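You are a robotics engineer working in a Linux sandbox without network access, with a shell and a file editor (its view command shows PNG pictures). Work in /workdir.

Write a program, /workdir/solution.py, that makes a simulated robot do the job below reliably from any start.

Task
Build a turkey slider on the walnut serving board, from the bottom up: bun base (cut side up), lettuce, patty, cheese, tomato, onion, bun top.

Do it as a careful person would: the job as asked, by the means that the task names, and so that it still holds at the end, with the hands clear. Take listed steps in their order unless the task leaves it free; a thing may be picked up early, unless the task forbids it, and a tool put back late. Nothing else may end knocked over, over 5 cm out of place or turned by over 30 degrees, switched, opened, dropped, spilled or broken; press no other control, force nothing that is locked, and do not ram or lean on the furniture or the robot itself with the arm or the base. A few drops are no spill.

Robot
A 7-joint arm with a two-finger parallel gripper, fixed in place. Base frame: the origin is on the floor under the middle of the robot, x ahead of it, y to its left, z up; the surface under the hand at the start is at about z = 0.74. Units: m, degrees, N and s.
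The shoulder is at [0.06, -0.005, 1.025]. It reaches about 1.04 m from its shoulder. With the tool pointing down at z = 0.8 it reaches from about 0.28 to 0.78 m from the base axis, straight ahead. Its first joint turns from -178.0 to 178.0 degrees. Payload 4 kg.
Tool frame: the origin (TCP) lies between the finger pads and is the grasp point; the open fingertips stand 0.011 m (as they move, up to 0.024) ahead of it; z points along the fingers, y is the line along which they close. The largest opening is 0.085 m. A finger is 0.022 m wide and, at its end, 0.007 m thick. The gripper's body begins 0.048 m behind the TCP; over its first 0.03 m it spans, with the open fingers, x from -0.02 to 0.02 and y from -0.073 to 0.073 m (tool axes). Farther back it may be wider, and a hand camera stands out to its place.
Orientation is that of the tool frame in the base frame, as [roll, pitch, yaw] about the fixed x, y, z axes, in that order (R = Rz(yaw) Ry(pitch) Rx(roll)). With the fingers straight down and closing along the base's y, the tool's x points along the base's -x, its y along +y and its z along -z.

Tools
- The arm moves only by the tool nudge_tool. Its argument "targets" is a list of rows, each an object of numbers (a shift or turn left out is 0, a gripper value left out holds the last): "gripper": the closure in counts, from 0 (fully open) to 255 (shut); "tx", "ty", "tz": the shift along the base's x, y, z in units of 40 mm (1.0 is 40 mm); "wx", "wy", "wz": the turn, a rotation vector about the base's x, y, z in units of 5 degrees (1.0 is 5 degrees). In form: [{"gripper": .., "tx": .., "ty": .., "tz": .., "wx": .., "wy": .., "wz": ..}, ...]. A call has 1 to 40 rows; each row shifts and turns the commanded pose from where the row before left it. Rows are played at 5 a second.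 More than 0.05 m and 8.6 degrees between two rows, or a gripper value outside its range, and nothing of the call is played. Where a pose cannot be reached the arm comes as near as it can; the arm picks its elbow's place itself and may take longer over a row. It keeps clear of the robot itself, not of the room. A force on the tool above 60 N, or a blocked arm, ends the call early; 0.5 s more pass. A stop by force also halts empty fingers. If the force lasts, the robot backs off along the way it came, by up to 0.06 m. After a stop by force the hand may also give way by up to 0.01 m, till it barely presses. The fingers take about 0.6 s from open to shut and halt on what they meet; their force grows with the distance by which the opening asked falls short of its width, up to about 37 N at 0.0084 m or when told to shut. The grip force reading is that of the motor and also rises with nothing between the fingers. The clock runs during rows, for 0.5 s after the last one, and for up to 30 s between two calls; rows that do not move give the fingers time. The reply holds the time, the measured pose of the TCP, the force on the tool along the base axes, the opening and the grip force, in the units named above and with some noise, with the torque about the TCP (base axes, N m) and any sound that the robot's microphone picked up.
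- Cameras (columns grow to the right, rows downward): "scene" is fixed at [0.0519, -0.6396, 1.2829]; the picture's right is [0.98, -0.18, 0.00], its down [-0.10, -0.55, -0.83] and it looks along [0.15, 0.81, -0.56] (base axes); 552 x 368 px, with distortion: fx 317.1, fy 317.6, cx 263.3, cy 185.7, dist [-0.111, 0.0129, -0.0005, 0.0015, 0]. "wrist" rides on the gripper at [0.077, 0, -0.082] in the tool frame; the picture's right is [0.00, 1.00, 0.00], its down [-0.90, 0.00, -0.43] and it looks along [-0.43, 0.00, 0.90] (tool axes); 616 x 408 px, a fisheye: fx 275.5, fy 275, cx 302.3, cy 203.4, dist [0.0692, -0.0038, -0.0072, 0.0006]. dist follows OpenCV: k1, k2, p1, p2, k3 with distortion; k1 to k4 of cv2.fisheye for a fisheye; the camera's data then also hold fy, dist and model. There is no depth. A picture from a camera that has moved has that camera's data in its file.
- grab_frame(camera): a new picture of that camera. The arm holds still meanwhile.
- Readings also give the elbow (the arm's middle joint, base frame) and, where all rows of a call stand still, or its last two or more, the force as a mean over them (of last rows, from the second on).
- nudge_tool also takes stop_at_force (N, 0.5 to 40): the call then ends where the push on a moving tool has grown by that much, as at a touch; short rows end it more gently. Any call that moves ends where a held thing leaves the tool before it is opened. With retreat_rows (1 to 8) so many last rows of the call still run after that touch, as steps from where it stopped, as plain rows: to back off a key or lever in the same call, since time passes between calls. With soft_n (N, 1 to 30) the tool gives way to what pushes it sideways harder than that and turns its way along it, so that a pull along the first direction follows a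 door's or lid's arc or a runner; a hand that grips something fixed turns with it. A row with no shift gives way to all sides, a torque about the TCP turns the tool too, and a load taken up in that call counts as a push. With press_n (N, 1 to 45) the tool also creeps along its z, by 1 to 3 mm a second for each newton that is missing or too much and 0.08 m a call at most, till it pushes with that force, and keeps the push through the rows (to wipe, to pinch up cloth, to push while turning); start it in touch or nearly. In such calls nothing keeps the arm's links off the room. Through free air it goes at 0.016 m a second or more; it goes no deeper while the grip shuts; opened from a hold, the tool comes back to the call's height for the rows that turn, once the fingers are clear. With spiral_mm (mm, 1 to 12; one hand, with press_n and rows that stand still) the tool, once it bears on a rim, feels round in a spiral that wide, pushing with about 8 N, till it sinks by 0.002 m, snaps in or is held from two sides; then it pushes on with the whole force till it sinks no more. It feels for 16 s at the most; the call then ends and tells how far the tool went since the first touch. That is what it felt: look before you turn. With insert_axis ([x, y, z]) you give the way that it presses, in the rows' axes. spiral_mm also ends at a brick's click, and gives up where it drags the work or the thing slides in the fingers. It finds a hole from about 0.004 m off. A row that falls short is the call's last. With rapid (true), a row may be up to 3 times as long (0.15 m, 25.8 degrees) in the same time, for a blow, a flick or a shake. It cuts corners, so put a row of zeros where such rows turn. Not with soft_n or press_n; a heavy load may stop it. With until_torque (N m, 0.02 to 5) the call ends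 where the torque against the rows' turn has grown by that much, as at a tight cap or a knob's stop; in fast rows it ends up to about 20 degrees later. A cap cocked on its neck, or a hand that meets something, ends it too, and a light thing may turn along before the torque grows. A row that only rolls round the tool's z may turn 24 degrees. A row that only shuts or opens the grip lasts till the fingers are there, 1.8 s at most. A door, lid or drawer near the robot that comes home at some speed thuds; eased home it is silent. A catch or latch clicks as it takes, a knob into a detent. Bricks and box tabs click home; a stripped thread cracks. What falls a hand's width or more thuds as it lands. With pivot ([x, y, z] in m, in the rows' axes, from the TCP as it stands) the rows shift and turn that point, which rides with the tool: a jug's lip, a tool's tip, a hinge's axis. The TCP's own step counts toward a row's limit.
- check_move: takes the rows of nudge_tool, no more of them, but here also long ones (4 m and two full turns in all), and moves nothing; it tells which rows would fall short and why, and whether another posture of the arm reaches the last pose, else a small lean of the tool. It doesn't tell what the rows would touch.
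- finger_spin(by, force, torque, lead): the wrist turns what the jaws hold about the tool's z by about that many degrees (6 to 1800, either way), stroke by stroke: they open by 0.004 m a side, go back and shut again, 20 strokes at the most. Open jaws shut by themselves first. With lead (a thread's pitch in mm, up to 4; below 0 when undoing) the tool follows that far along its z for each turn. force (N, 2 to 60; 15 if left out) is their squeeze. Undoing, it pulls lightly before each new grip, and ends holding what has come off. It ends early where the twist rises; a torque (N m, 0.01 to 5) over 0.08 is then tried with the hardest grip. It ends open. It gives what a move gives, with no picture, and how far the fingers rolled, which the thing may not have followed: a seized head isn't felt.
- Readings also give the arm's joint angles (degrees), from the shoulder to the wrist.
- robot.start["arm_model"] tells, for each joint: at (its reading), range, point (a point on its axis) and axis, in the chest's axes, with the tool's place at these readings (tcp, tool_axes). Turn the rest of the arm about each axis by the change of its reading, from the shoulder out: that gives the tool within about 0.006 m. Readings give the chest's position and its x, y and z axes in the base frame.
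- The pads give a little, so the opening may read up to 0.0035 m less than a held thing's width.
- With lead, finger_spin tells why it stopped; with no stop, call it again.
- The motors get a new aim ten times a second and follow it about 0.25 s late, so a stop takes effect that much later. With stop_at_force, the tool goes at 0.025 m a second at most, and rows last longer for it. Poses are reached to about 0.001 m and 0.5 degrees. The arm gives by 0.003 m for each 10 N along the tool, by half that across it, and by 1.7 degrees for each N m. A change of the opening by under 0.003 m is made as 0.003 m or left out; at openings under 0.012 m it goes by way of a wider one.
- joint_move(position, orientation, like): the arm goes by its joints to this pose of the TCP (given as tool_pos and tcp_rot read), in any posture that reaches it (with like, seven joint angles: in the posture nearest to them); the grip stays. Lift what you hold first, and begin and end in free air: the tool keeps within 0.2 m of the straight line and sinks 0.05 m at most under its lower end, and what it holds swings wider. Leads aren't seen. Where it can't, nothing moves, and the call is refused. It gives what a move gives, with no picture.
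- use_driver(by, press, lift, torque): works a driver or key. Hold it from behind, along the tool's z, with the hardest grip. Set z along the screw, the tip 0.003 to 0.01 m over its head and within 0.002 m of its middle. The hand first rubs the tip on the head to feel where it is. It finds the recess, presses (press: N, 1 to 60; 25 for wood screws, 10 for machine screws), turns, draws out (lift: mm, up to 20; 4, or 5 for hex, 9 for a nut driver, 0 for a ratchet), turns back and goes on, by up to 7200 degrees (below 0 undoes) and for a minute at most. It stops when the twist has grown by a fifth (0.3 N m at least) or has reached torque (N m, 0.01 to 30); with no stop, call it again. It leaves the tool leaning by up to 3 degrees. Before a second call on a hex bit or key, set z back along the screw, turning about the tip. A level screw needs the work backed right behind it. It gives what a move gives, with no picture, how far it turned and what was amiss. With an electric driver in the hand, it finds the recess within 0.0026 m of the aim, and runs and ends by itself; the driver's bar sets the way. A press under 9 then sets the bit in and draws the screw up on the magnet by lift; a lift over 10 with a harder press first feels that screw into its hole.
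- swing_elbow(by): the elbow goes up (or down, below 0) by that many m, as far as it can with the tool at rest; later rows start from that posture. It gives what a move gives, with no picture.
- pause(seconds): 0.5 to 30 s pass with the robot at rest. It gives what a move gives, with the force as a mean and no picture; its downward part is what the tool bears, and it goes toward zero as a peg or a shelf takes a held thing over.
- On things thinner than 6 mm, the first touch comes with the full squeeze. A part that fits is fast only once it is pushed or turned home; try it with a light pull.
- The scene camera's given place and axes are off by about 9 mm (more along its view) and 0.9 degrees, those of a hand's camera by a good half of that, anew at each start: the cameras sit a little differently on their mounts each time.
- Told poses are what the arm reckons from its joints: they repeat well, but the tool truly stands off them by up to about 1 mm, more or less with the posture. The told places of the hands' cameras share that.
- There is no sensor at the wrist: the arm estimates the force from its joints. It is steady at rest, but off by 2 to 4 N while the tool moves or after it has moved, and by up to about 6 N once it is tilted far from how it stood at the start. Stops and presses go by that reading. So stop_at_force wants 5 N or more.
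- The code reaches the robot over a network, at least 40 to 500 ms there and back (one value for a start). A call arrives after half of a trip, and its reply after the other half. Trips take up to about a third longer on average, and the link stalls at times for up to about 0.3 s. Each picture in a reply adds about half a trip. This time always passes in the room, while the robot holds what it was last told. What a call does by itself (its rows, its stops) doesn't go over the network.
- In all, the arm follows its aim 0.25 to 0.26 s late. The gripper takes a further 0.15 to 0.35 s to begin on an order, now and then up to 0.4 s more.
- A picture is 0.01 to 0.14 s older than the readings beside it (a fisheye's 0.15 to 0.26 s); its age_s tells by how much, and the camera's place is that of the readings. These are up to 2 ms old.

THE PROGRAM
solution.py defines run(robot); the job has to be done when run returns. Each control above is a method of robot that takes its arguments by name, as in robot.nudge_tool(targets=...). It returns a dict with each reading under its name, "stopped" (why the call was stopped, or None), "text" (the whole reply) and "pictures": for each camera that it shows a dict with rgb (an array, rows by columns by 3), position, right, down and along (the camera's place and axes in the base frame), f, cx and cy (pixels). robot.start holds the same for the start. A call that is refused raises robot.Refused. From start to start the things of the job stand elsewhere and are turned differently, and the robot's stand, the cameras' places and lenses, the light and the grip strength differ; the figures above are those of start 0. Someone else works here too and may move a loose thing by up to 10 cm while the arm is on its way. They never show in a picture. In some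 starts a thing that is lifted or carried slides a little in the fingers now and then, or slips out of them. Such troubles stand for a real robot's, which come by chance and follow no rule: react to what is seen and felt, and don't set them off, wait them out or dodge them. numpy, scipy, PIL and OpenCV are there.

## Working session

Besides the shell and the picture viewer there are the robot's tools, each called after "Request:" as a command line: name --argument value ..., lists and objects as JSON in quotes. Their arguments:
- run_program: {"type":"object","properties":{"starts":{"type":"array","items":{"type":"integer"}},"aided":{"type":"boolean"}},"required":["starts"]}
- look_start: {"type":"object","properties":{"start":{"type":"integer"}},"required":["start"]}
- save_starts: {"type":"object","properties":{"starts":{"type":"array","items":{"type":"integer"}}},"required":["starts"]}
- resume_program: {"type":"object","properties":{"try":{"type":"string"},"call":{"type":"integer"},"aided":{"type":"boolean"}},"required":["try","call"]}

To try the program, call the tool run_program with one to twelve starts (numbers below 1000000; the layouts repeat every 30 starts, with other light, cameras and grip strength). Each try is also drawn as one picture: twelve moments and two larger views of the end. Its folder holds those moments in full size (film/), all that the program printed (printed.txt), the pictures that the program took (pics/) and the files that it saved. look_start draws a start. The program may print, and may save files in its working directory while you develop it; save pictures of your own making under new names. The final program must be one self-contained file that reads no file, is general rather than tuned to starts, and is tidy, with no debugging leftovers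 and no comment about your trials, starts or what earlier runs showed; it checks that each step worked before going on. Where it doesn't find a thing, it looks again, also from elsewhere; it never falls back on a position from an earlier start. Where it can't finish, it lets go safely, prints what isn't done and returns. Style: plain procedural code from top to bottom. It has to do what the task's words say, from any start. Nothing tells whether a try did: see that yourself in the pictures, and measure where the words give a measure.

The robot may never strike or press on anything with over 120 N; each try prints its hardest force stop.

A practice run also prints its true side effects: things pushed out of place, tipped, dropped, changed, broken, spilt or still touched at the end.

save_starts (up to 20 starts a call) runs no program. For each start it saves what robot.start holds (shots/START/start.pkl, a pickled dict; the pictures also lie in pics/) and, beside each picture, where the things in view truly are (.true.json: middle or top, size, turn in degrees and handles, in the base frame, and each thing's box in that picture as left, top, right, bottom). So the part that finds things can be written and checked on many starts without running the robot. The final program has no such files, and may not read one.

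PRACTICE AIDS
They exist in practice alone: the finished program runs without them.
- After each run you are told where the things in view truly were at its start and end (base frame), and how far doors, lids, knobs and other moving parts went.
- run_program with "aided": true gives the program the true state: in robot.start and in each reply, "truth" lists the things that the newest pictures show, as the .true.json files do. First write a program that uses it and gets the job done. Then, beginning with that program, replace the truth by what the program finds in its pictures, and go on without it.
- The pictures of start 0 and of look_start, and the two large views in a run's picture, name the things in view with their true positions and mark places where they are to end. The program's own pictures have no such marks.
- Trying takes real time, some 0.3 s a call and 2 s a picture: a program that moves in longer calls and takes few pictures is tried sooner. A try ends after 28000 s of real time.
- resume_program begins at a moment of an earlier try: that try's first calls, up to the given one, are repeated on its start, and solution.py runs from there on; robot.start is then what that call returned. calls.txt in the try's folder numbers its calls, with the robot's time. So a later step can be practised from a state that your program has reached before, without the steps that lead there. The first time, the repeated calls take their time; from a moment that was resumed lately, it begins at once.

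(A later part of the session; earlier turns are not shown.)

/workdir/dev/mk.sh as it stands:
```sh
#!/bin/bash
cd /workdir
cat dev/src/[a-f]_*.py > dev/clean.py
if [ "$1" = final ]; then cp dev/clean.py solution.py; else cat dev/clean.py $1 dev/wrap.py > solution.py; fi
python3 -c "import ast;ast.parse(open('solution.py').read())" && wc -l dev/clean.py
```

```bash
cd /workdir && cat dev/src/e_move.py dev/src/f_task.py
```

```text
# ---------------------------------------------------------------- moving

def current_pose():
    reading = world["reading"]
    return (np.array(reading["tool_pos"]),
            Rotation.from_euler("xyz", reading["tcp_rot"], degrees=True).as_matrix())


def counts(opening):
    return int(round(255 * (1 - opening / FULL_OPENING)))


def play(robot, rows, **options):
    """Play rows; True if nothing stopped them."""
    for first in range(0, len(rows), 40):
        world["reading"] = robot.nudge_tool(targets=rows[first:first + 40], **options)
        if world["reading"]["stopped"]:
            if world["held"] and "left the tool" in world["reading"]["stopped"]:
                world["held"]["slipped"] = True
            return False
    return True


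def grip_rows(opening, count):
    return [{"gripper": counts(opening)}] * count


def lift_rows(height, count):
    return [{"tz": float(height / count / 0.04)}] * count


def rows_along(start, end, step):
    """Rows that ease from one pose to another, moving by about step at the most."""
    angle = sum(angle_between(start[1][:, k], end[1][:, k]) for k in (0, 2))
    way = np.diff([pose[0] for pose in blend(start, end, np.linspace(0, 1, 21))], axis=0)
    count = int(np.ceil(1.5 * max(20 * np.linalg.norm(way, axis=1).max() / step, angle / 7, 0.1)))
    even = np.arange(1, count + 1) / count
    poses = [start] + blend(start, end, even**2 * (3 - 2 * even))
    rows = []
    for (p0, a0), (p1, a1) in zip(poses, poses[1:]):
        values = [*(p1 - p0) / 0.04, *Rotation.from_matrix(a1 @ a0.T).as_rotvec(degrees=True) / 5]
        rows.append(dict(zip(("tx", "ty", "tz", "wx", "wy", "wz"), map(float, values))))
    return rows


def move(robot, corners, step, opening=None, **options):
    """Go through these poses in straight lines; True if the tool got to the last one."""
    rows = [] if opening is None else grip_rows(opening, 1)
    for start, end in zip([current_pose()] + corners, corners):
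        rows += rows_along(start, end, step) + lift_rows(0, 1)
    return play(robot, rows, **options) and np.linalg.norm(current_pose()[0] - corners[-1][0]) < 0.005


def set_grip(robot, opening):
    play(robot, grip_rows(opening, 3))


def rise(robot):
    """Open the hand and lift it clear of everything on the table."""
    (x, y, z), axes = current_pose()
    move(robot, [(np.array([min(x, 0.65), y, max(z, 0.95)]), axes)], 0.03, FULL_OPENING)


def swing(robot, position, yaw, pitch):
    """Go to a pose high over the table by the joints, which also brings the elbow back up."""
    try:
        world["reading"] = robot.joint_move(position=position, orientation=[180, -pitch, yaw],
                                            like=[bearing(position), 15, 0, 95, 0, 70, 0])
    except robot.Refused:
        move(robot, [(np.array(position), tool_axes(yaw, pitch))], 0.04)


def travel(robot, pose, opening=None):
    """Go to a pose by a clear way, slowly if something is held; True on arrival."""
    points = hand_points(world["reading"]["grip_width"], opening or world["reading"]["grip_width"])
    corners = route(current_pose(), pose, points)
    if corners is None:
        return False
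    return move(robot, corners, 0.02 if world["held"] else 0.04, opening)


def look(robot):
    picture = robot.grab_frame(camera="wrist")["pictures"]["wrist"]
    view = make_view(picture, current_pose(), world["reading"]["grip_width"])
    if world["gains"] is not None:
        develop(view)
    return view


def look_from(robot, poses):
    """A view from the first of these poses that the empty hand gets to, or None."""
    for pose in itertools.islice(poses, 4):
        if travel(robot, pose, FULL_OPENING):
            return look(robot)
    return None


# ---------------------------------------------------------------- the job

def survey(robot):
    """Look the table over from above and map it; each survey looks from other places."""
    rise(robot)
    set_grip(robot, 0.02)
    shift = (0, 0.03, -0.03)[world["surveys"] % 3]
    world["surveys"] += 1
    places = [(0.37, -0.24), (0.37, 0.08), (0.37, 0.40), (0.64, 0.38), (0.64, 0.08), (0.64, -0.22)]
    if current_pose()[0][1] > 0.08:
        places = places[2::-1] + places[:2:-1]
    views = []
    for x, y in places:
        swing(robot, [x + shift / 2, y + shift, 1.0], bearing([x, y]) / 2 + 600 * shift, 22)
        views.append(look(robot))
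    if world["gains"] is None:
        world["gains"] = white_balance(views)
        for view in views:
            develop(view)
    map_boards(views)
    if "walnut board" not in world["boards"]:
        return
    map_food(views)
    if not world["mount"].any():
        calibrate_camera(robot, views)
        map_boards(views)
        map_food(views)


def calibrate_camera(robot, views):
    """Look at the handiest brightly coloured thing from several sides and correct the mount."""
    marks = {name: world["things"][name]["centre"] for name in ("cheese", "lettuce", "tomato", "onion")
             if name in world["things"]}
    if not marks:
        return
    mark = min(marks.values(), key=lambda centre: abs(np.linalg.norm(centre - SHOULDER) - 0.55))
    views = list(views)
    for yaw, height, aside in ((-85, 0.16, 0.0), (-30, 0.2, 0.35), (30, 0.16, -0.35), (85, 0.2, 0.0)):
        poses = []
        for pitch in (0, 15, 30):
            axes = tool_axes(bearing(mark - SHOULDER) + yaw, pitch)
            poses.append((mark - axes @ (CAMERA + height * np.array([-0.3, aside, 1])), axes))
        points = hand_points(FULL_OPENING)
        views.append(look_from(robot, [pose for pose in poses if reachable(pose)
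                                       and clearance([pose], points, 0.025) > 0.025]))
    world["card"] = None
    calibrate([view for view in views if view], marks)
    for view in filter(None, views):
        view["free"] = free_pixels(view)


def settle(name, centre, normal):
    """Lay a layer exactly on its support if it was seen lying about level on it."""
    half = LAYERS[name]["height"] / 2
    ring = centre + 0.5 * LAYERS[name]["radius"] * heading(np.arange(0, 360, 30.0))
    levels = ground(ring, 0, [name])
    flat = np.ptp(levels) == 0
    if name in SHEETS or angle_between(normal, UP) < (10 if flat else 6):
        level = min(levels, key=lambda z: abs(z + half - centre[2]))
        if abs(level + half - centre[2]) < (0.009 if name in SHEETS else 0.0035):
            return np.append(centre[:2], level + half), UP
    return centre, normal


def measure(name, views):
    """Fit a layer to close views and note its pose; False if it is not where it was thought."""
    thing, height = world["things"][name], LAYERS[name]["height"]
    face = UP * height / 2 * (name == "bun base")
    centre, normal = thing["centre"], UP
    centre, score = spot(views, name, centre - 0.03, centre + 0.03, (centre + face)[2])
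    centre = centre - face
    if score < 0.15:
        return False
    if name in ("patty", "bun top"):
        if (seeds(views, centre + UP * height / 2) > 0.05) != (name == "bun top"):
            return False
    if name in SHEETS:
        found = fit_sheet(views, name, centre)
        if found is None:
            return False
        centre, thing["yaw"] = found
    else:
        *fitted, quality = fit_disc(views, name, centre, thing["normal"])
        if quality > 0.5:
            centre, normal = fitted
        elif score < 0.35:
            return False
    thing["centre"], thing["normal"] = settle(name, centre, normal)
    return True


def is_there(view, name):
    """Whether a view shows a layer where it was last measured."""
    thing = world["things"][name]
    middle = thing["centre"] + thing["normal"] * LAYERS[name]["height"] / 2 * (name == "bun base")
    seen, score = spot([view], name, middle - 0.03, middle + 0.03, middle[2])
    return score > 0.15 and np.linalg.norm(seen - middle) < 0.008


def examine(robot, name):
    """Find a layer's exact pose from both sides; returns the views, or None if it is not there."""
    if name not in world["things"]:
        return None
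    centre = world["things"][name]["centre"]
    side = 1 if np.cross(centre - SHOULDER, current_pose()[0] - centre)[2] > 0 else -1
    views = [look_from(robot, viewpoints(centre, s)) for s in (side, -side)]
    if not all(views) or not measure(name, views):
        return None
    return views


def lies_in_place(name):
    """Whether a layer lies squarely on the stack; each further handling widens the limit a little."""
    thing = world["things"][name]
    offset = thing["centre"] - UP * LAYERS[name]["height"] / 2 - stack_top()
    allowed = 0.015 if name == "bun base" else 0.008 if name in SHEETS else 0.006
    allowed += 0.002 * min(world["attempts"][name], 4)
    lowest = (world["boards"]["walnut board"]["centre"][2] + LAYERS[name]["height"] / 2
              + sum(LAYERS[layer]["height"] for layer in world["stack"]) - 0.006)
    return (np.hypot(*offset[:2]) < allowed and offset[2] < 0.012 and thing["centre"][2] > lowest
            and angle_between(thing["normal"], UP) < 22)


def feel_offset(robot, pose):
    """Touch the bare surface beside a sheet; how much higher it is than mapped."""
    opening = openings("cheese")[0]
    tips = np.vstack([part[part[:, 2] == part[:, 2].max()] for part in hand_parts(opening)[0:3:2]])
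    for reach, angle in itertools.product((0.055, 0.07, 0.09, 0.12), range(0, 360, 20)):
        points = pose[0] + reach * heading(angle) + tips @ pose[1].T
        levels = np.append(ground(points, 0.008), ground(points, -0.008))
        touching = (pose[0] + reach * heading(angle) + UP * (levels[0] - points[:, 2].min()), pose[1])
        poses = [raised(touching, h) for h in (-0.004, 0.003, 0.04)]
        if (np.ptp(levels) == 0 and all(map(reachable, poses))
                and clearance(poses[1:], hand_points(opening), 0.008) > 0):
            if not (travel(robot, poses[2], opening) and move(robot, [raised(touching, 0.005)], 0.012)):
                return 0.0
            touched = not play(robot, lift_rows(-0.0105, 15), stop_at_force=5)
            offset = current_pose()[0][2] - touching[0][2]
            move(robot, [poses[2]], 0.02)
            return offset if touched and abs(offset) < 0.003 else 0.0
    return 0.0


def pinch(robot, name, pose, misses):
    """Press the fingertips on a sheet and fold it up between them, easing off as they close.

    A sheet that has a fold already needs hardly any pressing. False if the way down is barred.
    """
    if not (move(robot, [raised(pose, 0.014)], 0.02) and move(robot, [raised(pose, 0.004)], 0.005)):
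        return False
    depth = (0.0005 if name in world["creases"] else 0.0028) + 0.0008 * min(misses, 3)
    touching = world["reading"]["wrist_force"][2] > 8
    down = 0 if touching else pose[0][2] - depth - current_pose()[0][2]
    play(robot, lift_rows(down, 4) + grip_rows(FOLD_OPENING, 2) + lift_rows(0.002, 1)
         + grip_rows(LAYERS[name]["grip"], 3) + lift_rows(0.004, 2) + lift_rows(0.02, 2))
    return True


def clasp(robot, name, pose):
    """Close the fingers lightly on a round layer, their tips skimming what it lies on.

    False if the way down is barred.
    """
    if not (move(robot, [backed_off(pose, 0.012)], 0.015, stop_at_force=7)
            and move(robot, [backed_off(pose, -0.0027)], 0.004, stop_at_force=7)):
        return False
    set_grip(robot, LAYERS[name]["grip"])
    return True


def pick(robot, name, views):
    """Grip a layer and lift it a little; True if it came along."""
    world["attempts"][name] += 1
    thing, layer, missed = world["things"][name], LAYERS[name], world["missed"][name]
    choice = plan_grasp(name, missed)
    if choice is None:
        return False

    def grasp_pose():
        return hand_pose(name, thing["centre"] - thing["normal"] * layer["height"] / 2,
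                         thing["normal"], *choice)

    offset = feel_offset(robot, grasp_pose()) if name in SHEETS else 0.0
    planned = thing["centre"]
    if not travel(robot, backed_off(grasp_pose(), HOVER), openings(name)[0]):
        missed.append(choice[0])
        return False
    view = look(robot)
    if not (is_there(view, name) and measure(name, [view] if name in SHEETS else views + [view])):
        return False
    if np.linalg.norm(thing["centre"] - planned) > 0.006:
        return False
    pose = grasp_pose()
    if name in SHEETS:
        pose = raised(pose, offset + layer["height"] - 0.002)
    if pinch(robot, name, pose, len(missed)) if name in SHEETS else clasp(robot, name, pose):
        world["held"] = dict(name=name, pitch=choice[1], normal=thing["normal"] @ pose[1],
                             centre=(thing["centre"] - pose[0]) @ pose[1], slipped=False)
        move(robot, [raised(pose, 0.04)], 0.01)
        if still_held(look(robot)):
            del world["things"][name]
            return True
    else:
        move(robot, [backed_off(pose, HOVER)], 0.02)
    missed.append(choice[0])
    return False


def still_held(view):
    """Whether the layer is still between the fingers: a sheet is felt, the others are seen.

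    Notes how far a round layer has slid, and which way the fold of a sheet runs.
    """
    held, (position, axes) = world["held"], view["pose"]
    name, layer = held["name"], LAYERS[held["name"]]
    if name in SHEETS:
        there = 0.001 < view["opening"] < 0.012 and world["reading"]["finger_force"] > 1.5
        if there or name in world["creases"]:
            world["creases"][name] = bearing(axes[:, 0])
    else:
        # A layer that stayed behind on the table shows only beyond the front half of this face.
        rear = box_points((-0.6, 0.1), (-0.4, 0.4), (0, 0), 0.1) * layer["radius"]
        rear[:, 2] = -rear[:, :2] @ held["normal"][:2] / held["normal"][2]
        face = held["centre"] + held["normal"] * layer["height"] / 2 + rear
        cover = sample(likeness(view, name), project(view, position + face @ axes.T)[None]).mean()
        expected = position + axes @ held["centre"]
        seen, _, quality = fit_disc([view], name, expected, axes @ held["normal"], stiffness=20)
        slide = (seen - expected) @ axes
        likely = cover + quality > 0.45 and np.linalg.norm(slide) < 0.011 and not held["slipped"]
        there = likely or quality > 0.7
        if quality > 0.7 and abs(slide[0]) > 0.004:
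            held["centre"][0] += slide[0]
    if not there:
        world["held"] = None
    return there


def view_stack(robot, nearest):
    """Carry the held layer to where the stack shows; the view, or None if the layer is lost."""
    for pose in itertools.islice(stack_viewpoints(nearest), 3):
        if travel(robot, pose) or world["reading"]["stopped"]:
            break
    view = look(robot)
    return view if still_held(view) else None


def stack_is_there(robot):
    """See the stack, or at first the bare board, in its place; follow the board if it was moved."""
    for _ in range(3):
        if world["stack"]:
            view = view_stack(robot, 0.13)
            if view is None or is_there(view, world["stack"][-1]):
                return view is not None
        view = view_stack(robot, 0.25)
        board = view and find_board([view], "walnut board", stack_top() - 0.25, stack_top() + 0.25)
        if not board:
            return False
        if not note_board("walnut board", board):
            return not world["stack"] or is_there(view, world["stack"][-1])
    return False


def set_down(robot, bottom):
    """Lay the held layer level on this point, let go and rise; False if the way is barred."""
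    held = world["held"]
    name = held["name"]
    yaw = placing_yaw(name, bottom, held["pitch"])
    if yaw is None:
        return False
    axes = tool_axes(yaw, held["pitch"])
    centre = bottom + UP * LAYERS[name]["height"] / 2
    pose = (centre + UP * (0.002 if name in SHEETS else 0.0005) - axes @ held["centre"], axes)
    if not travel(robot, raised(pose, 0.035)):
        return False
    if move(robot, [raised(pose, 0.012)], 0.008):
        move(robot, [pose], 0.003, **({} if name in SHEETS else {"stop_at_force": 6}))
    set_grip(robot, openings(name)[2])
    world["held"] = None
    world["things"][name] = dict(centre=centre, normal=UP)
    world["missed"][name] = []
    if name in SHEETS:
        world["creases"][name] = yaw
    move(robot, [raised(pose, 0.06)], 0.012)
    return True


def set_aside(robot):
    """Lay the held layer on a bare part of the table; True once the hand is empty."""
    for place in free_places()[:40:4]:
        if not still_held(look(robot)) or set_down(robot, place):
            return True
    return False


def deliver(robot):
    """Carry the held layer to the stack and lay it on; False if the scene must be looked over."""
    found = stack_is_there(robot)
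    if found and set_down(robot, stack_top()):
        return True
    if world["held"] and not found:
        del world["stack"][-1:]
    if world["held"] and not set_aside(robot):
        raise RuntimeError("there is no clear way to set the %s down" % world["held"]["name"])
    return False


def build(robot):
    """Lay the layers in order. One counts as laid only once it is seen in its place."""
    survey(robot)
    for _ in range(ATTEMPTS):
        name = list(LAYERS)[len(world["stack"])]
        views = "walnut board" in world["boards"] and examine(robot, name)
        if not views:
            if world["surveys"] > ATTEMPTS / 4:
                raise RuntimeError("the %s or the walnut board is not to be found" % name)
            survey(robot)
        elif lies_in_place(name):
            world["stack"].append(name)
            if len(world["stack"]) == len(LAYERS):
                return
        elif pick(robot, name, views) and not deliver(robot):
            survey(robot)
    raise RuntimeError("too many attempts have failed")


def run(robot):
    world.clear()
    world.update(reading=robot.start, mount=np.zeros(6), gains=None, exposure=150.0, surveys=0,
                 boards={}, card=None, things={}, stack=[], held=None, creases={},
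                 attempts=dict.fromkeys(LAYERS, 0), missed={name: [] for name in LAYERS})
    try:
        build(robot)
        print("The slider is built.")
    except (RuntimeError, robot.Refused) as trouble:
        print("Not done (%s). Missing from the slider: %s."
              % (trouble, ", ".join(list(LAYERS)[len(world["stack"]):])))
        if world["held"]:
            set_aside(robot)
    rise(robot)
```

```bash
cd /workdir && dev/mk.sh final && cp solution.py dev/final_020.py && grep -n "truth\|open(\|TUNE" solution.py; cat dev/wrap.py | head -80; cat dev/lg.sh; ls
```

```text
1151 dev/clean.py


# ---- development wrapper (not part of the final program)
def _instrument():
    import pickle, time, traceback, types
    G = globals(); log = open('log.txt', 'w'); state = dict(n=0, depth=0, T={}); calls = []
    def fmt(x):
        if isinstance(x, np.ndarray): return str(np.round(x, 4).tolist()) if x.size < 8 else 'arr'
        if isinstance(x, (float, np.floating)): return '%.4g' % x
        if isinstance(x, dict): return 'view' if 'raw' in x else '{' + ' '.join('%s:%s' % (k, fmt(v)) for k, v in x.items()) + '}'
        if isinstance(x, (list, tuple)): return '(' + ' '.join(fmt(v) for v in x[:8]) + ')'
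        if isinstance(x, types.SimpleNamespace): return ''
        return str(x)[:40]
    def say(*a): log.write('  ' * state['depth'] + ' '.join(map(str, a)) + '\n'); log.flush()
    G['_say'] = say; G['_state'] = state
    def trace(name, enter):
        f = G[name]
        def g(*a, **k):
            if enter: say('>', name, *[fmt(x) for x in a if isinstance(x, str)]); state['depth'] += 1
            held = world.get('held')
            try: r = f(*a, **k)
            finally: state['depth'] -= enter
            extra = ''
            if name == 'measure': extra = fmt(world['things'].get(a[0]))
            if name == 'map_food': extra = fmt({k: v['centre'] for k, v in world['things'].items()})
            if name == 'map_boards': extra = fmt(world['boards']) + fmt(world['card'])
            if name == 'calibrate': extra = fmt(world['mount'])
            if name == 'still_held': extra = fmt(held)
            if name in ('measure', 'still_held') and state['T']:
                n = a[0] if name == 'measure' else held['name']
                t = [t for k, t in state['T'].items() if n in k]
                if t: extra += ' TRUE %s top %s %s' % (t[0]['centre'], t[0]['top_z'], t[0].get('lies_open', ''))
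                if t and name == 'still_held': extra += ' TRUEOFF ' + fmt((np.array(t[0]['centre']) - a[0]['pose'][0]) @ a[0]['pose'][1] - held['centre'])
            say('<' if enter else '=', name, *[fmt(x) for x in a if isinstance(x, str)], '->', fmt(r), extra); return r
        G[name] = g
    for n in 'survey examine pick deliver set_down set_aside calibrate_camera feel_offset reset_posture'.split():
        if n in G: trace(n, 1)
    for n in 'measure fit_disc fit_sheet plan_grasp still_held stack_is_there lies_in_place map_food map_boards calibrate'.split() + EXTRA:
        if n in G: trace(n, 0)
    def proxy(robot):
        def method(name):
            def call(**k):
                state['n'] += 1
                try: r = getattr(robot, name)(**k)
                except robot.Refused as e: say('#%d REFUSED' % state['n'], name, e); calls.append((name, k, None)); raise
                for t in r.pop('truth', None) or []: state['T'][t['name']] = t
                calls.append((name, k, {**r, 'pictures': {c: {a: b for a, b in p.items() if a != 'rgb'} for c, p in r.get('pictures', {}).items()}}))
                if name == 'grab_frame': say('#%d PIC' % state['n'])
                elif 'tool_pos' in r: say('#%d' % state['n'], name[:5], 't%.0f' % r['clock'], r['tool_pos'], r['tcp_rot'], 'F', r['wrist_force'], 'w', r['grip_width'], r['finger_force'], 'e%.2f' % r['elbow'][2], ('STOP ' + r['stopped'][:150]) if r['stopped'] else '')
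                return r
            return call
        return types.SimpleNamespace(start=robot.start, Refused=robot.Refused, **{n: method(n) for n in ('nudge_tool', 'grab_frame', 'joint_move', 'pause', 'check_move', 'swing_elbow')})
    inner = G['run']
    def outer(robot):
        t0 = time.process_time(); say('TUNE')
        try: inner(proxy(robot))
        except Exception: say(traceback.format_exc()); print('EXC', traceback.format_exc()[-300:])
        say('cpu', time.process_time() - t0, 'mount', fmt(world['mount']))
        pickle.dump(dict(calls=calls, T=state['T'], start={k: v for k, v in robot.start.items() if k != 'pictures'}), open('calls.pkl', 'wb'))
    G['run'] = outer
ATTEMPTS = 22
EXTRA = ['spot', 'find_board', 'seeds', 'is_there', 'note_board']
_instrument()
#!/bin/bash
# condensed log: lg.sh run [pattern]
grep -E "measure|still_held|stack_is_there|lies_in|plan_grasp|> survey|> set_aside|REFUSED|Trace|Error|STOP.*(limit|left|block|short)|${2:-@@@}" /workdir/runs/$1/log.txt | sed -e 's/normal:\[0.0, 0.0, 1.0\]//; s/normal:\[0.0, 0.0, -1.0\]//; s/centre://g; s/^ *//; s/, /,/g; s/-> //; s/^= //' | cut -c1-200
dev
pics
runs
shots
solution.py
start0
```

Request:
run_program --starts '[210,211,212,213,214,215,216,217,218,219,220,221]'

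```text
start 210: the program ran to its end; ended at 369 s after 185 calls; force stops 0; side effects: none; picture: runs/020_start210/film.png
truly, at the start (base frame, m): bun base middle [0.744, 0.311, 0.755]; lettuce leaf middle [0.585, 0.346, 0.75], its own corners [[0.564, 0.378, 0.751], [0.556, 0.323, 0.751], [0.605, 0.315, 0.751], [0.616, 0.369, 0.751]], 100% lying open; fried turkey patty middle [0.672, -0.065, 0.752]; cheese slice middle [0.503, -0.232, 0.75], its own corners [[0.476, -0.206, 0.75], [0.477, -0.26, 0.75], [0.531, -0.259, 0.75], [0.53, -0.204, 0.75]], 100% lying open; tomato slice middle [0.375, 0.223, 0.745]; red onion slice middle [0.671, 0.024, 0.744]; bun top middle [0.666, -0.274, 0.757]; walnut serving board middle [0.479, 0.06, 0.748], turned -12.0 degrees; prep board middle [0.559, -0.189, 0.744], turned -97.0 degrees; prep board middle [0.63, 0.296, 0.744], turned -90.0 degrees
truly, at the end (base frame, m): bun base middle [0.477, 0.059, 0.765]; lettuce leaf middle [0.477, 0.06, 0.774], its own corners [[0.448, 0.084, 0.776], [0.456, 0.029, 0.776], [0.505, 0.036, 0.775], [0.499, 0.091, 0.776]], 100% lying open; fried turkey patty middle [0.477, 0.059, 0.781]; cheese slice middle [0.476, 0.06, 0.79], its own corners [[0.445, 0.081, 0.788], [0.454, 0.031, 0.788], [0.506, 0.038, 0.79], [0.498, 0.09, 0.788]], 100% lying open; tomato slice middle [0.477, 0.061, 0.799]; bun top middle [0.474, 0.064, 0.823]; walnut serving board middle [0.479, 0.06, 0.748], turned -12.0 degrees; prep board middle [0.63, 0.296, 0.744], turned -90.0 degrees; prep board middle [0.559, -0.189, 0.744], turned -97.0 degrees
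The slider is built.

start 211: the program ran to its end; ended at 412 s after 186 calls; force stops 0; side effects: none; picture: runs/020_start211/film.png
truly, at the start (base frame, m): bun base middle [0.687, 0.063, 0.749]; lettuce leaf middle [0.48, 0.397, 0.75], its own corners [[0.45, 0.42, 0.751], [0.461, 0.365, 0.751], [0.51, 0.374, 0.751], [0.501, 0.429, 0.751]], 100% lying open; fried turkey patty middle [0.652, 0.152, 0.747]; cheese slice middle [0.563, -0.236, 0.75], its own corners [[0.527, -0.226, 0.75], [0.553, -0.273, 0.75], [0.6, -0.247, 0.75], [0.574, -0.199, 0.75]], 100% lying open; tomato slice middle [0.453, 0.292, 0.751]; red onion slice middle [0.612, -0.071, 0.753]; bun top middle [0.846, -0.189, 0.752]; walnut serving board middle [0.538, 0.073, 0.748], turned 92.0 degrees; prep board middle [0.592, -0.172, 0.744], turned -69.0 degrees
truly, at the end (base frame, m): bun base middle [0.538, 0.074, 0.765]; lettuce leaf middle [0.537, 0.074, 0.774], its own corners [[0.507, 0.097, 0.776], [0.517, 0.043, 0.777], [0.566, 0.051, 0.774], [0.558, 0.105, 0.777]], 100% lying open; fried turkey patty middle [0.537, 0.074, 0.781]; cheese slice middle [0.539, 0.071, 0.791], its own corners [[0.517, 0.042, 0.794], [0.57, 0.051, 0.792], [0.562, 0.1, 0.792], [0.508, 0.093, 0.792]], 100% lying open; tomato slice middle [0.538, 0.072, 0.798]; bun top middle [0.538, 0.076, 0.822]; walnut serving board middle [0.538, 0.073, 0.748], turned 92.0 degrees; prep board middle [0.54, 0.367, 0.744], turned -70.0 degrees; prep board middle [0.592, -0.172, 0.744], turned -69.0 degrees
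The slider is built.

start 212: the program ran to its end; ended at 348 s after 185 calls; force stops 0; side effects: none; picture: runs/020_start212/film.png
truly, at the start (base frame, m): bun base middle [0.499, 0.308, 0.758]; lettuce leaf middle [0.566, 0.396, 0.75], its own corners [[0.56, 0.434, 0.751], [0.53, 0.387, 0.751], [0.572, 0.36, 0.751], [0.603, 0.406, 0.751]], 100% lying open; fried turkey patty middle [0.52, 0.126, 0.747]; cheese slice middle [0.534, -0.26, 0.75], its own corners [[0.496, -0.252, 0.75], [0.526, -0.297, 0.75], [0.571, -0.268, 0.75], [0.542, -0.222, 0.75]], 100% lying open; tomato slice middle [0.689, 0.348, 0.753]; red onion slice middle [0.642, -0.2, 0.753]; bun top middle [0.463, -0.13, 0.761]; walnut serving board middle [0.661, 0.069, 0.748], turned 100.0 degrees; prep board middle [0.587, 0.333, 0.744], turned -113.0 degrees
truly, at the end (base frame, m): bun base middle [0.663, 0.07, 0.765]; lettuce leaf middle [0.66, 0.063, 0.774], its own corners [[0.694, 0.073, 0.781], [0.645, 0.097, 0.777], [0.625, 0.052, 0.772], [0.676, 0.029, 0.775]], 100% lying open; fried turkey patty middle [0.659, 0.064, 0.781]; cheese slice middle [0.662, 0.069, 0.791], its own corners [[0.638, 0.041, 0.796], [0.692, 0.048, 0.795], [0.686, 0.097, 0.791], [0.631, 0.091, 0.789]], 100% lying open; tomato slice middle [0.662, 0.07, 0.799]; bun top middle [0.662, 0.073, 0.823]; walnut serving board middle [0.661, 0.069, 0.748], turned 100.0 degrees; prep board middle [0.558, -0.194, 0.744], turned -65.0 degrees; recipe card middle [0.862, -0.001, 0.873], turned -85.0 degrees; prep board middle [0.588, 0.332, 0.744], turned -114.0 degrees
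The slider is built.

start 213: the program ran to its end; ended at 369 s after 187 calls; force stops 0; side effects: none; picture: runs/020_start213/film.png
truly, at the start (base frame, m): bun base middle [0.47, -0.122, 0.758]; lettuce leaf middle [0.522, 0.325, 0.75], its own corners [[0.505, 0.359, 0.751], [0.491, 0.305, 0.751], [0.539, 0.292, 0.751], [0.555, 0.345, 0.751]], 100% lying open; fried turkey patty middle [0.628, -0.312, 0.754]; cheese slice middle [0.497, -0.26, 0.75], its own corners [[0.463, -0.242, 0.75], [0.479, -0.293, 0.75], [0.531, -0.278, 0.75], [0.514, -0.225, 0.75]], 100% lying open; tomato slice middle [0.606, -0.023, 0.745]; red onion slice middle [0.698, 0.067, 0.744]; bun top middle [0.597, -0.111, 0.761]; walnut serving board middle [0.418, 0.041, 0.748], turned 22.0 degrees; prep board middle [0.537, -0.202, 0.744], turned -80.0 degrees; prep board middle [0.563, 0.271, 0.744], turned -95.0 degrees; recipe card middle [0.88, -0.026, 0.873], turned -91.0 degrees
truly, at the end (base frame, m): bun base middle [0.418, 0.042, 0.765]; lettuce leaf middle [0.421, 0.041, 0.774], its own corners [[0.451, 0.064, 0.775], [0.396, 0.066, 0.778], [0.392, 0.017, 0.775], [0.447, 0.014, 0.78]], 100% lying open; fried turkey patty middle [0.416, 0.042, 0.781]; cheese slice middle [0.419, 0.048, 0.791], its own corners [[0.394, 0.023, 0.79], [0.448, 0.026, 0.791], [0.443, 0.076, 0.792], [0.389, 0.07, 0.791]], 100% lying open; tomato slice middle [0.418, 0.044, 0.8]; bun top middle [0.42, 0.041, 0.824]; walnut serving board middle [0.418, 0.041, 0.748], turned 22.0 degrees; prep board middle [0.563, 0.271, 0.744], turned -95.0 degrees; prep board middle [0.538, -0.199, 0.744], turned -81.0 degrees
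The slider is built.

start 214: the program ran to its end; ended at 361 s after 185 calls; force stops 0; side effects: none; picture: runs/020_start214/film.png
truly, at the start (base frame, m): bun base middle [0.374, 0.338, 0.749]; lettuce leaf middle [0.589, 0.563, 0.75], its own corners [[0.565, 0.593, 0.751], [0.562, 0.538, 0.751], [0.612, 0.534, 0.751], [0.617, 0.59, 0.751]], 100% lying open; fried turkey patty middle [0.725, 0.06, 0.747]; cheese slice middle [0.453, -0.04, 0.75], its own corners [[0.425, -0.013, 0.75], [0.427, -0.067, 0.75], [0.481, -0.066, 0.75], [0.48, -0.012, 0.75]], 100% lying open; tomato slice middle [0.604, 0.459, 0.753]; red onion slice middle [0.699, 0.178, 0.744]; bun top middle [0.585, -0.129, 0.759]; walnut serving board middle [0.515, 0.231, 0.748], turned 179.0 degrees
truly, at the end (base frame, m): bun base middle [0.515, 0.233, 0.765]; lettuce leaf middle [0.518, 0.231, 0.775], its own corners [[0.525, 0.268, 0.778], [0.483, 0.234, 0.782], [0.51, 0.195, 0.775], [0.555, 0.226, 0.777]], 100% lying open; fried turkey patty middle [0.518, 0.228, 0.781]; cheese slice middle [0.514, 0.235, 0.791], its own corners [[0.478, 0.246, 0.789], [0.5, 0.201, 0.795], [0.549, 0.224, 0.795], [0.527, 0.271, 0.79]], 100% lying open; tomato slice middle [0.513, 0.235, 0.798]; bun top middle [0.514, 0.235, 0.822]; walnut serving board middle [0.515, 0.231, 0.748], turned 179.0 degrees; prep board middle [0.508, 0.004, 0.744], turned -97.0 degrees; recipe card middle [0.907, 0.312, 0.873], turned -91.0 degrees
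The slider is built.

start 215: the program ran to its end; ended at 404 s after 185 calls; force stops 0; side effects: none; picture: runs/020_start215/film.png
truly, at the start (base frame, m): bun base middle [0.44, 0.209, 0.757]; lettuce leaf middle [0.503, 0.284, 0.75], its own corners [[0.484, 0.317, 0.751], [0.473, 0.263, 0.751], [0.522, 0.251, 0.751], [0.535, 0.306, 0.751]], 100% lying open; fried turkey patty middle [0.517, -0.303, 0.756]; cheese slice middle [0.418, -0.301, 0.75], its own corners [[0.389, -0.277, 0.75], [0.394, -0.33, 0.75], [0.448, -0.326, 0.75], [0.443, -0.271, 0.75]], 100% lying open; tomato slice middle [0.7, 0.067, 0.745]; red onion slice middle [0.588, -0.139, 0.749]; bun top middle [0.689, -0.122, 0.752]; walnut serving board middle [0.52, 0.006, 0.748], turned 19.0 degrees; prep board middle [0.47, -0.253, 0.744], turned -93.0 degrees
truly, at the end (base frame, m): bun base middle [0.522, 0.006, 0.765]; lettuce leaf middle [0.522, 0.008, 0.774], its own corners [[0.495, 0.035, 0.775], [0.498, -0.02, 0.776], [0.548, -0.018, 0.775], [0.547, 0.037, 0.777]], 100% lying open; fried turkey patty middle [0.521, 0.008, 0.781]; cheese slice middle [0.52, 0.004, 0.791], its own corners [[0.492, 0.029, 0.794], [0.494, -0.021, 0.792], [0.548, -0.02, 0.794], [0.547, 0.031, 0.794]], 100% lying open; tomato slice middle [0.523, 0.006, 0.799]; bun top middle [0.522, 0.007, 0.823]; walnut serving board middle [0.52, 0.006, 0.748], turned 19.0 degrees; prep board middle [0.546, 0.231, 0.744], turned -93.0 degrees; prep board middle [0.47, -0.255, 0.744], turned -93.0 degrees
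The slider is built.

start 216: the program ran to its end; ended at 414 s after 185 calls; force stops 0; side effects: none; picture: runs/020_start216/film.png
truly, at the start (base frame, m): bun base middle [0.45, 0.222, 0.755]; lettuce leaf middle [0.51, 0.325, 0.75], its own corners [[0.487, 0.356, 0.751], [0.482, 0.3, 0.751], [0.531, 0.295, 0.751], [0.538, 0.35, 0.751]], 100% lying open; fried turkey patty middle [0.565, -0.362, 0.756]; cheese slice middle [0.484, -0.308, 0.75], its own corners [[0.456, -0.282, 0.75], [0.459, -0.336, 0.75], [0.513, -0.334, 0.75], [0.511, -0.279, 0.75]], 100% lying open; tomato slice middle [0.61, 0.198, 0.753]; red onion slice middle [0.709, -0.011, 0.744]; bun top middle [0.585, -0.243, 0.761]; walnut serving board middle [0.518, -0.022, 0.748], turned -118.0 degrees; prep board middle [0.539, -0.263, 0.744], turned -96.0 degrees
truly, at the end (base frame, m): bun base middle [0.519, -0.022, 0.765]; lettuce leaf middle [0.519, -0.021, 0.774], its own corners [[0.494, 0.008, 0.774], [0.493, -0.047, 0.777], [0.543, -0.05, 0.774], [0.546, 0.005, 0.777]], 100% lying open; fried turkey patty middle [0.519, -0.021, 0.781]; cheese slice middle [0.519, -0.021, 0.791], its own corners [[0.492, 0.004, 0.794], [0.493, -0.047, 0.787], [0.546, -0.046, 0.792], [0.546, 0.005, 0.793]], 100% lying open; tomato slice middle [0.518, -0.021, 0.799]; bun top middle [0.518, -0.027, 0.823]; walnut serving board middle [0.518, -0.022, 0.748], turned -118.0 degrees; prep board middle [0.558, 0.277, 0.744], turned -86.0 degrees; prep board middle [0.538, -0.265, 0.744], turned -96.0 degrees
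The slider is built.

start 217: the program ran to its end; ended at 362 s after 185 calls; force stops 0; side effects: none; picture: runs/020_start217/film.png
truly, at the start (base frame, m): bun base middle [0.37, 0.325, 0.749]; lettuce leaf middle [0.591, 0.471, 0.75], its own corners [[0.575, 0.506, 0.751], [0.558, 0.453, 0.751], [0.606, 0.437, 0.751], [0.624, 0.49, 0.751]], 100% lying open; fried turkey patty middle [0.718, 0.167, 0.747]; cheese slice middle [0.535, -0.169, 0.75], its own corners [[0.507, -0.143, 0.75], [0.509, -0.196, 0.75], [0.563, -0.195, 0.75], [0.561, -0.14, 0.75]], 100% lying open; tomato slice middle [0.652, 0.298, 0.753]; red onion slice middle [0.655, -0.122, 0.753]; bun top middle [0.507, -0.023, 0.761]; walnut serving board middle [0.47, 0.132, 0.748], turned 56.0 degrees; prep board middle [0.589, -0.124, 0.744], turned -96.0 degrees
truly, at the end (base frame, m): bun base middle [0.47, 0.137, 0.765]; lettuce leaf middle [0.471, 0.13, 0.774], its own corners [[0.486, 0.165, 0.778], [0.437, 0.142, 0.778], [0.456, 0.097, 0.776], [0.507, 0.118, 0.777]], 100% lying open; fried turkey patty middle [0.472, 0.13, 0.781]; cheese slice middle [0.468, 0.132, 0.79], its own corners [[0.434, 0.147, 0.788], [0.452, 0.099, 0.788], [0.502, 0.117, 0.791], [0.484, 0.167, 0.788]], 100% lying open; tomato slice middle [0.469, 0.135, 0.798]; bun top middle [0.471, 0.132, 0.822]; walnut serving board middle [0.47, 0.132, 0.748], turned 56.0 degrees; prep board middle [0.628, 0.415, 0.744], turned -99.0 degrees
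The slider is built.

start 218: the program ran to its end; ended at 432 s after 185 calls; force stops 0; side effects: none; picture: runs/020_start218/film.png
truly, at the start (base frame, m): bun base middle [0.777, 0.288, 0.754]; lettuce leaf middle [0.616, 0.294, 0.75], its own corners [[0.602, 0.329, 0.751], [0.583, 0.277, 0.751], [0.63, 0.259, 0.751], [0.65, 0.311, 0.751]], 100% lying open; fried turkey patty middle [0.471, -0.231, 0.756]; cheese slice middle [0.477, -0.335, 0.75], its own corners [[0.451, -0.307, 0.75], [0.449, -0.361, 0.75], [0.503, -0.362, 0.75], [0.505, -0.308, 0.75]], 100% lying open; tomato slice middle [0.66, 0.37, 0.749]; red onion slice middle [0.634, -0.251, 0.753]; bun top middle [0.616, -0.369, 0.761]; walnut serving board middle [0.648, -0.012, 0.748], turned -93.0 degrees; prep board middle [0.534, -0.293, 0.744], turned -99.0 degrees; prep board middle [0.651, 0.236, 0.744], turned -101.0 degrees
truly, at the end (base frame, m): lettuce leaf middle [0.643, -0.006, 0.774], its own corners [[0.669, 0.022, 0.778], [0.614, 0.016, 0.777], [0.619, -0.033, 0.777], [0.673, -0.028, 0.778]], 100% lying open; fried turkey patty middle [0.644, -0.006, 0.781]; cheese slice middle [0.644, -0.013, 0.791], its own corners [[0.618, 0.013, 0.791], [0.617, -0.038, 0.788], [0.671, -0.039, 0.792], [0.672, 0.011, 0.792]], 100% lying open; tomato slice middle [0.644, -0.011, 0.799]; bun top middle [0.644, -0.008, 0.823]; walnut serving board middle [0.648, -0.012, 0.748], turned -93.0 degrees; prep board middle [0.651, 0.235, 0.744], turned -101.0 degrees; recipe card middle [0.856, -0.154, 0.873], turned -91.0 degrees
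The slider is built.

start 219: the program ran to its end; ended at 378 s after 185 calls; force stops 0; side effects: none; picture: runs/020_start219/film.png
truly, at the start (base frame, m): bun base middle [0.335, 0.183, 0.749]; lettuce leaf middle [0.553, 0.358, 0.75], its own corners [[0.52, 0.377, 0.751], [0.538, 0.324, 0.751], [0.586, 0.34, 0.751], [0.569, 0.393, 0.751]], 100% lying open; fried turkey patty middle [0.616, -0.315, 0.747]; cheese slice middle [0.471, -0.242, 0.75], its own corners [[0.438, -0.223, 0.75], [0.453, -0.275, 0.75], [0.505, -0.26, 0.75], [0.49, -0.208, 0.75]], 100% lying open; tomato slice middle [0.621, 0.271, 0.753]; red onion slice middle [0.591, -0.092, 0.753]; bun top middle [0.754, -0.179, 0.752]; walnut serving board middle [0.522, 0.069, 0.748], turned 156.0 degrees; prep board middle [0.513, -0.185, 0.744], turned -82.0 degrees; recipe card middle [0.897, 0.054, 0.873], turned -90.0 degrees; prep board middle [0.617, 0.336, 0.744], turned -61.0 degrees
truly, at the end (base frame, m): bun base middle [0.522, 0.07, 0.765]; lettuce leaf middle [0.523, 0.07, 0.774], its own corners [[0.494, 0.095, 0.776], [0.501, 0.04, 0.773], [0.551, 0.046, 0.774], [0.545, 0.101, 0.775]], 100% lying open; fried turkey patty middle [0.522, 0.07, 0.781]; cheese slice middle [0.521, 0.069, 0.792], its own corners [[0.498, 0.041, 0.793], [0.551, 0.048, 0.793], [0.544, 0.098, 0.795], [0.49, 0.091, 0.792]], 100% lying open; tomato slice middle [0.522, 0.069, 0.799]; bun top middle [0.523, 0.07, 0.824]; walnut serving board middle [0.522, 0.069, 0.748], turned 156.0 degrees; prep board middle [0.513, -0.186, 0.744], turned -82.0 degrees; recipe card middle [0.897, 0.054, 0.873], turned -90.0 degrees
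The slider is built.

start 220: the program ran to its end; ended at 360 s after 185 calls; force stops 0; side effects: none; picture: runs/020_start220/film.png
truly, at the start (base frame, m): bun base middle [0.387, 0.222, 0.749]; lettuce leaf middle [0.547, 0.376, 0.75], its own corners [[0.532, 0.411, 0.751], [0.514, 0.358, 0.751], [0.562, 0.342, 0.751], [0.581, 0.394, 0.751]], 100% lying open; fried turkey patty middle [0.363, -0.174, 0.747]; cheese slice middle [0.501, -0.248, 0.75], its own corners [[0.472, -0.223, 0.75], [0.476, -0.277, 0.75], [0.53, -0.273, 0.75], [0.526, -0.218, 0.75]], 100% lying open; tomato slice middle [0.658, 0.216, 0.753]; red onion slice middle [0.741, -0.31, 0.744]; bun top middle [0.689, 0.071, 0.752]; walnut serving board middle [0.505, 0.063, 0.748], turned -39.0 degrees; prep board middle [0.553, -0.201, 0.744], turned -93.0 degrees; prep board middle [0.584, 0.319, 0.744], turned -99.0 degrees
truly, at the end (base frame, m): bun base middle [0.506, 0.067, 0.765]; lettuce leaf middle [0.505, 0.055, 0.774], its own corners [[0.533, 0.079, 0.776], [0.478, 0.08, 0.775], [0.477, 0.031, 0.777], [0.533, 0.029, 0.778]], 100% lying open; fried turkey patty middle [0.506, 0.061, 0.781]; cheese slice middle [0.504, 0.064, 0.79], its own corners [[0.472, 0.084, 0.788], [0.483, 0.033, 0.791], [0.536, 0.044, 0.791], [0.525, 0.095, 0.789]], 100% lying open; tomato slice middle [0.506, 0.06, 0.798]; bun top middle [0.507, 0.06, 0.823]; walnut serving board middle [0.505, 0.063, 0.748], turned -39.0 degrees; prep board middle [0.584, 0.318, 0.744], turned -99.0 degrees; prep board middle [0.553, -0.201, 0.744], turned -93.0 degrees
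The slider is built.

start 221: the program ran to its end; ended at 442 s after 223 calls; force stops 0; side effects: none; picture: runs/020_start221/film.png
truly, at the start (base frame, m): bun base middle [0.665, -0.063, 0.749]; lettuce leaf middle [0.548, 0.254, 0.75], its own corners [[0.523, 0.283, 0.751], [0.523, 0.227, 0.751], [0.573, 0.226, 0.751], [0.575, 0.282, 0.751]], 100% lying open; fried turkey patty middle [0.424, -0.161, 0.747]; cheese slice middle [0.488, -0.358, 0.75], its own corners [[0.471, -0.324, 0.75], [0.454, -0.375, 0.75], [0.505, -0.393, 0.75], [0.523, -0.341, 0.75]], 100% lying open; tomato slice middle [0.721, 0.04, 0.745]; red onion slice middle [0.695, -0.271, 0.751]; bun top middle [0.588, -0.236, 0.761]; walnut serving board middle [0.514, -0.011, 0.748], turned -172.0 degrees; prep board middle [0.601, 0.212, 0.744], turned -81.0 degrees
truly, at the end (base frame, m): bun base middle [0.516, -0.011, 0.765]; lettuce leaf middle [0.516, -0.01, 0.774], its own corners [[0.492, 0.02, 0.776], [0.49, -0.035, 0.777], [0.539, -0.039, 0.775], [0.544, 0.016, 0.776]], 100% lying open; fried turkey patty middle [0.517, -0.011, 0.781]; cheese slice middle [0.515, -0.011, 0.789], its own corners [[0.488, 0.014, 0.787], [0.488, -0.037, 0.787], [0.542, -0.037, 0.788], [0.542, 0.016, 0.788]], 100% lying open; tomato slice middle [0.517, -0.012, 0.798]; bun top middle [0.516, -0.014, 0.822]; walnut serving board middle [0.514, -0.011, 0.748], turned -172.0 degrees; prep board middle [0.555, -0.336, 0.744], turned -117.0 degrees; prep board middle [0.601, 0.212, 0.744], turned -81.0 degrees; recipe card middle [0.883, -0.032, 0.873], turned -93.0 degrees
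The slider is built.
```

View /workdir/runs/020_start218/film.png

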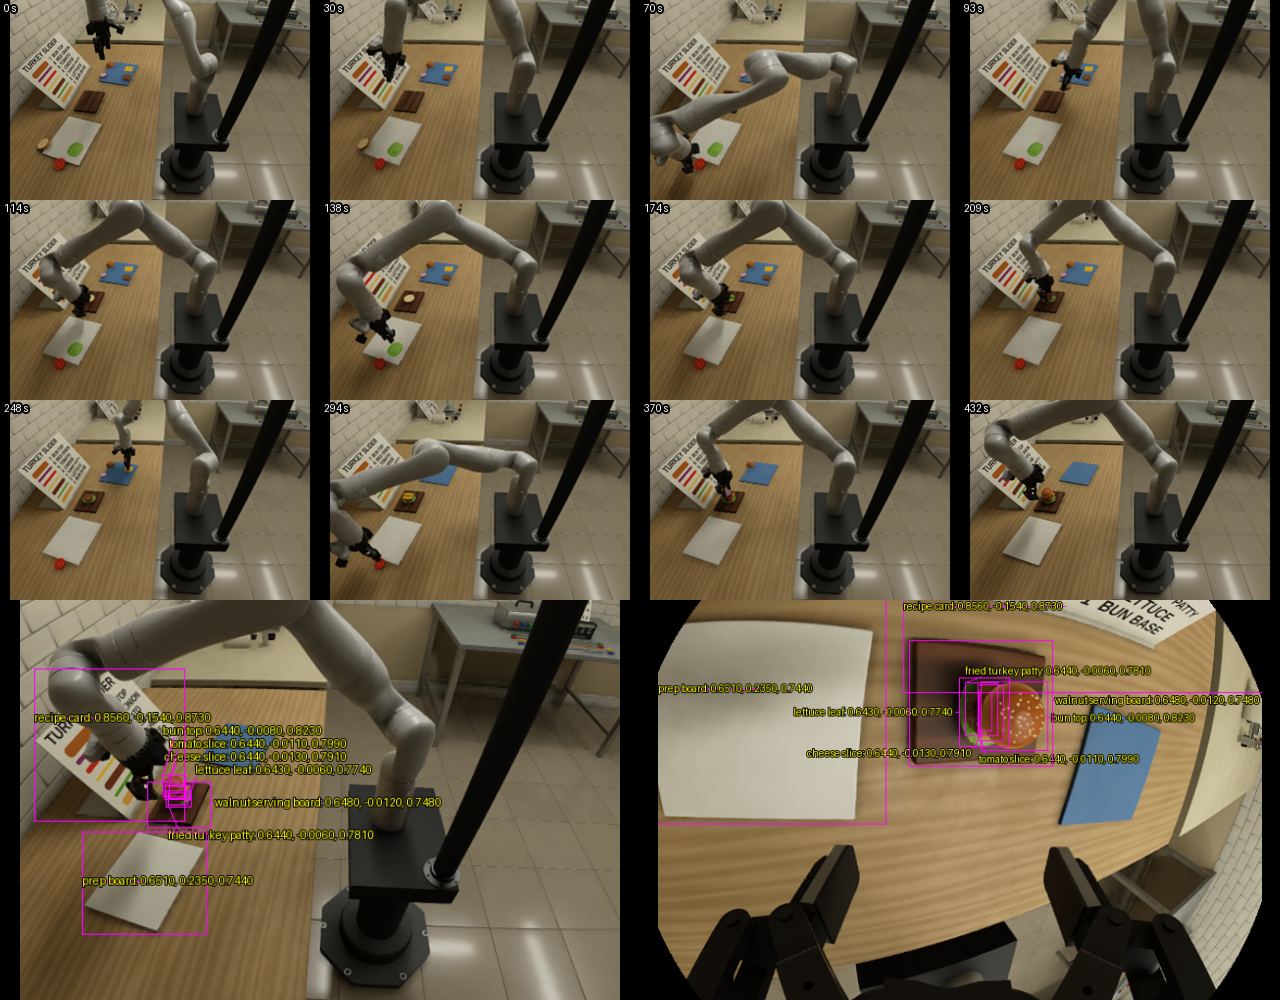

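```bash
cd /workdir && ls runs/020_start221 runs/020_start221/film && cat dev/stackpics.py && sed -n 1,400p runs/020_start221/calls.txt | cut -c1-150 | awk 'NR>60' | head -5; cat runs/020_start221/printed.txt | head
```

```text
runs/020_start221:
calls.txt
film
film.png
pics
printed.txt
solution.py

runs/020_start221/film:
00_0s.png
01_35s.png
02_62s.png
03_89s.png
04_110s.png
05_142s.png
06_168s.png
07_212s.png
08_250s.png
09_317s.png
10_373s.png
11_442s.png
# crops round the stack in each verification view: stackpics.py run...
import sys,re,glob,os,cv2,numpy as np,pickle
rows=[]
for run in sys.argv[1:]:
    d='/workdir/runs/'+run; L=open(d+'/log.txt').read().split('\n')
    fs=sorted(glob.glob(d+'/pics/*_wrist.png'),key=lambda f:int(os.path.basename(f).split('_')[0]))[1:]
    ns=[int(x) for x in re.findall(r'#(\d+) PIC','\n'.join(L))]; F=dict(zip(ns,fs[-len(ns):]))
    ims=[]; after=False; last=None
    for l in L:
        if '< set_down' in l: after=True
        m=re.search(r'#(\d+) PIC',l)
        if m and after:
            n=int(m.group(1)); im=cv2.imread(F[n]); after=False
            pos=[x for x in L if re.search(r'#%d nudge'%(n-1),x)][0]; roll=float(re.findall(r'\[([-\d.]+),',pos)[1])
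            cx=302+(108 if roll>0 else -108); c=im[75:185,cx-55:cx+55]
            c=cv2.resize(c,None,fx=2,fy=2,interpolation=cv2.INTER_CUBIC); cv2.putText(c,f'{run[9:]} #{n}',(3,14),0,0.5,(0,255,255),1); ims.append(c)
    ims=(ims+[np.zeros((220,220,3),np.uint8)]*7)[:7] if len(ims)<=7 else ims[-7:]
    rows.append(np.hstack(ims))
cv2.imwrite('/workdir/dev/s.png',np.vstack(rows))
61 126.1 s grab_frame
62 128.0 s nudge_tool
63 129.8 s nudge_tool
64 132.0 s nudge_tool
65 133.6 s nudge_tool
The slider is built.
```

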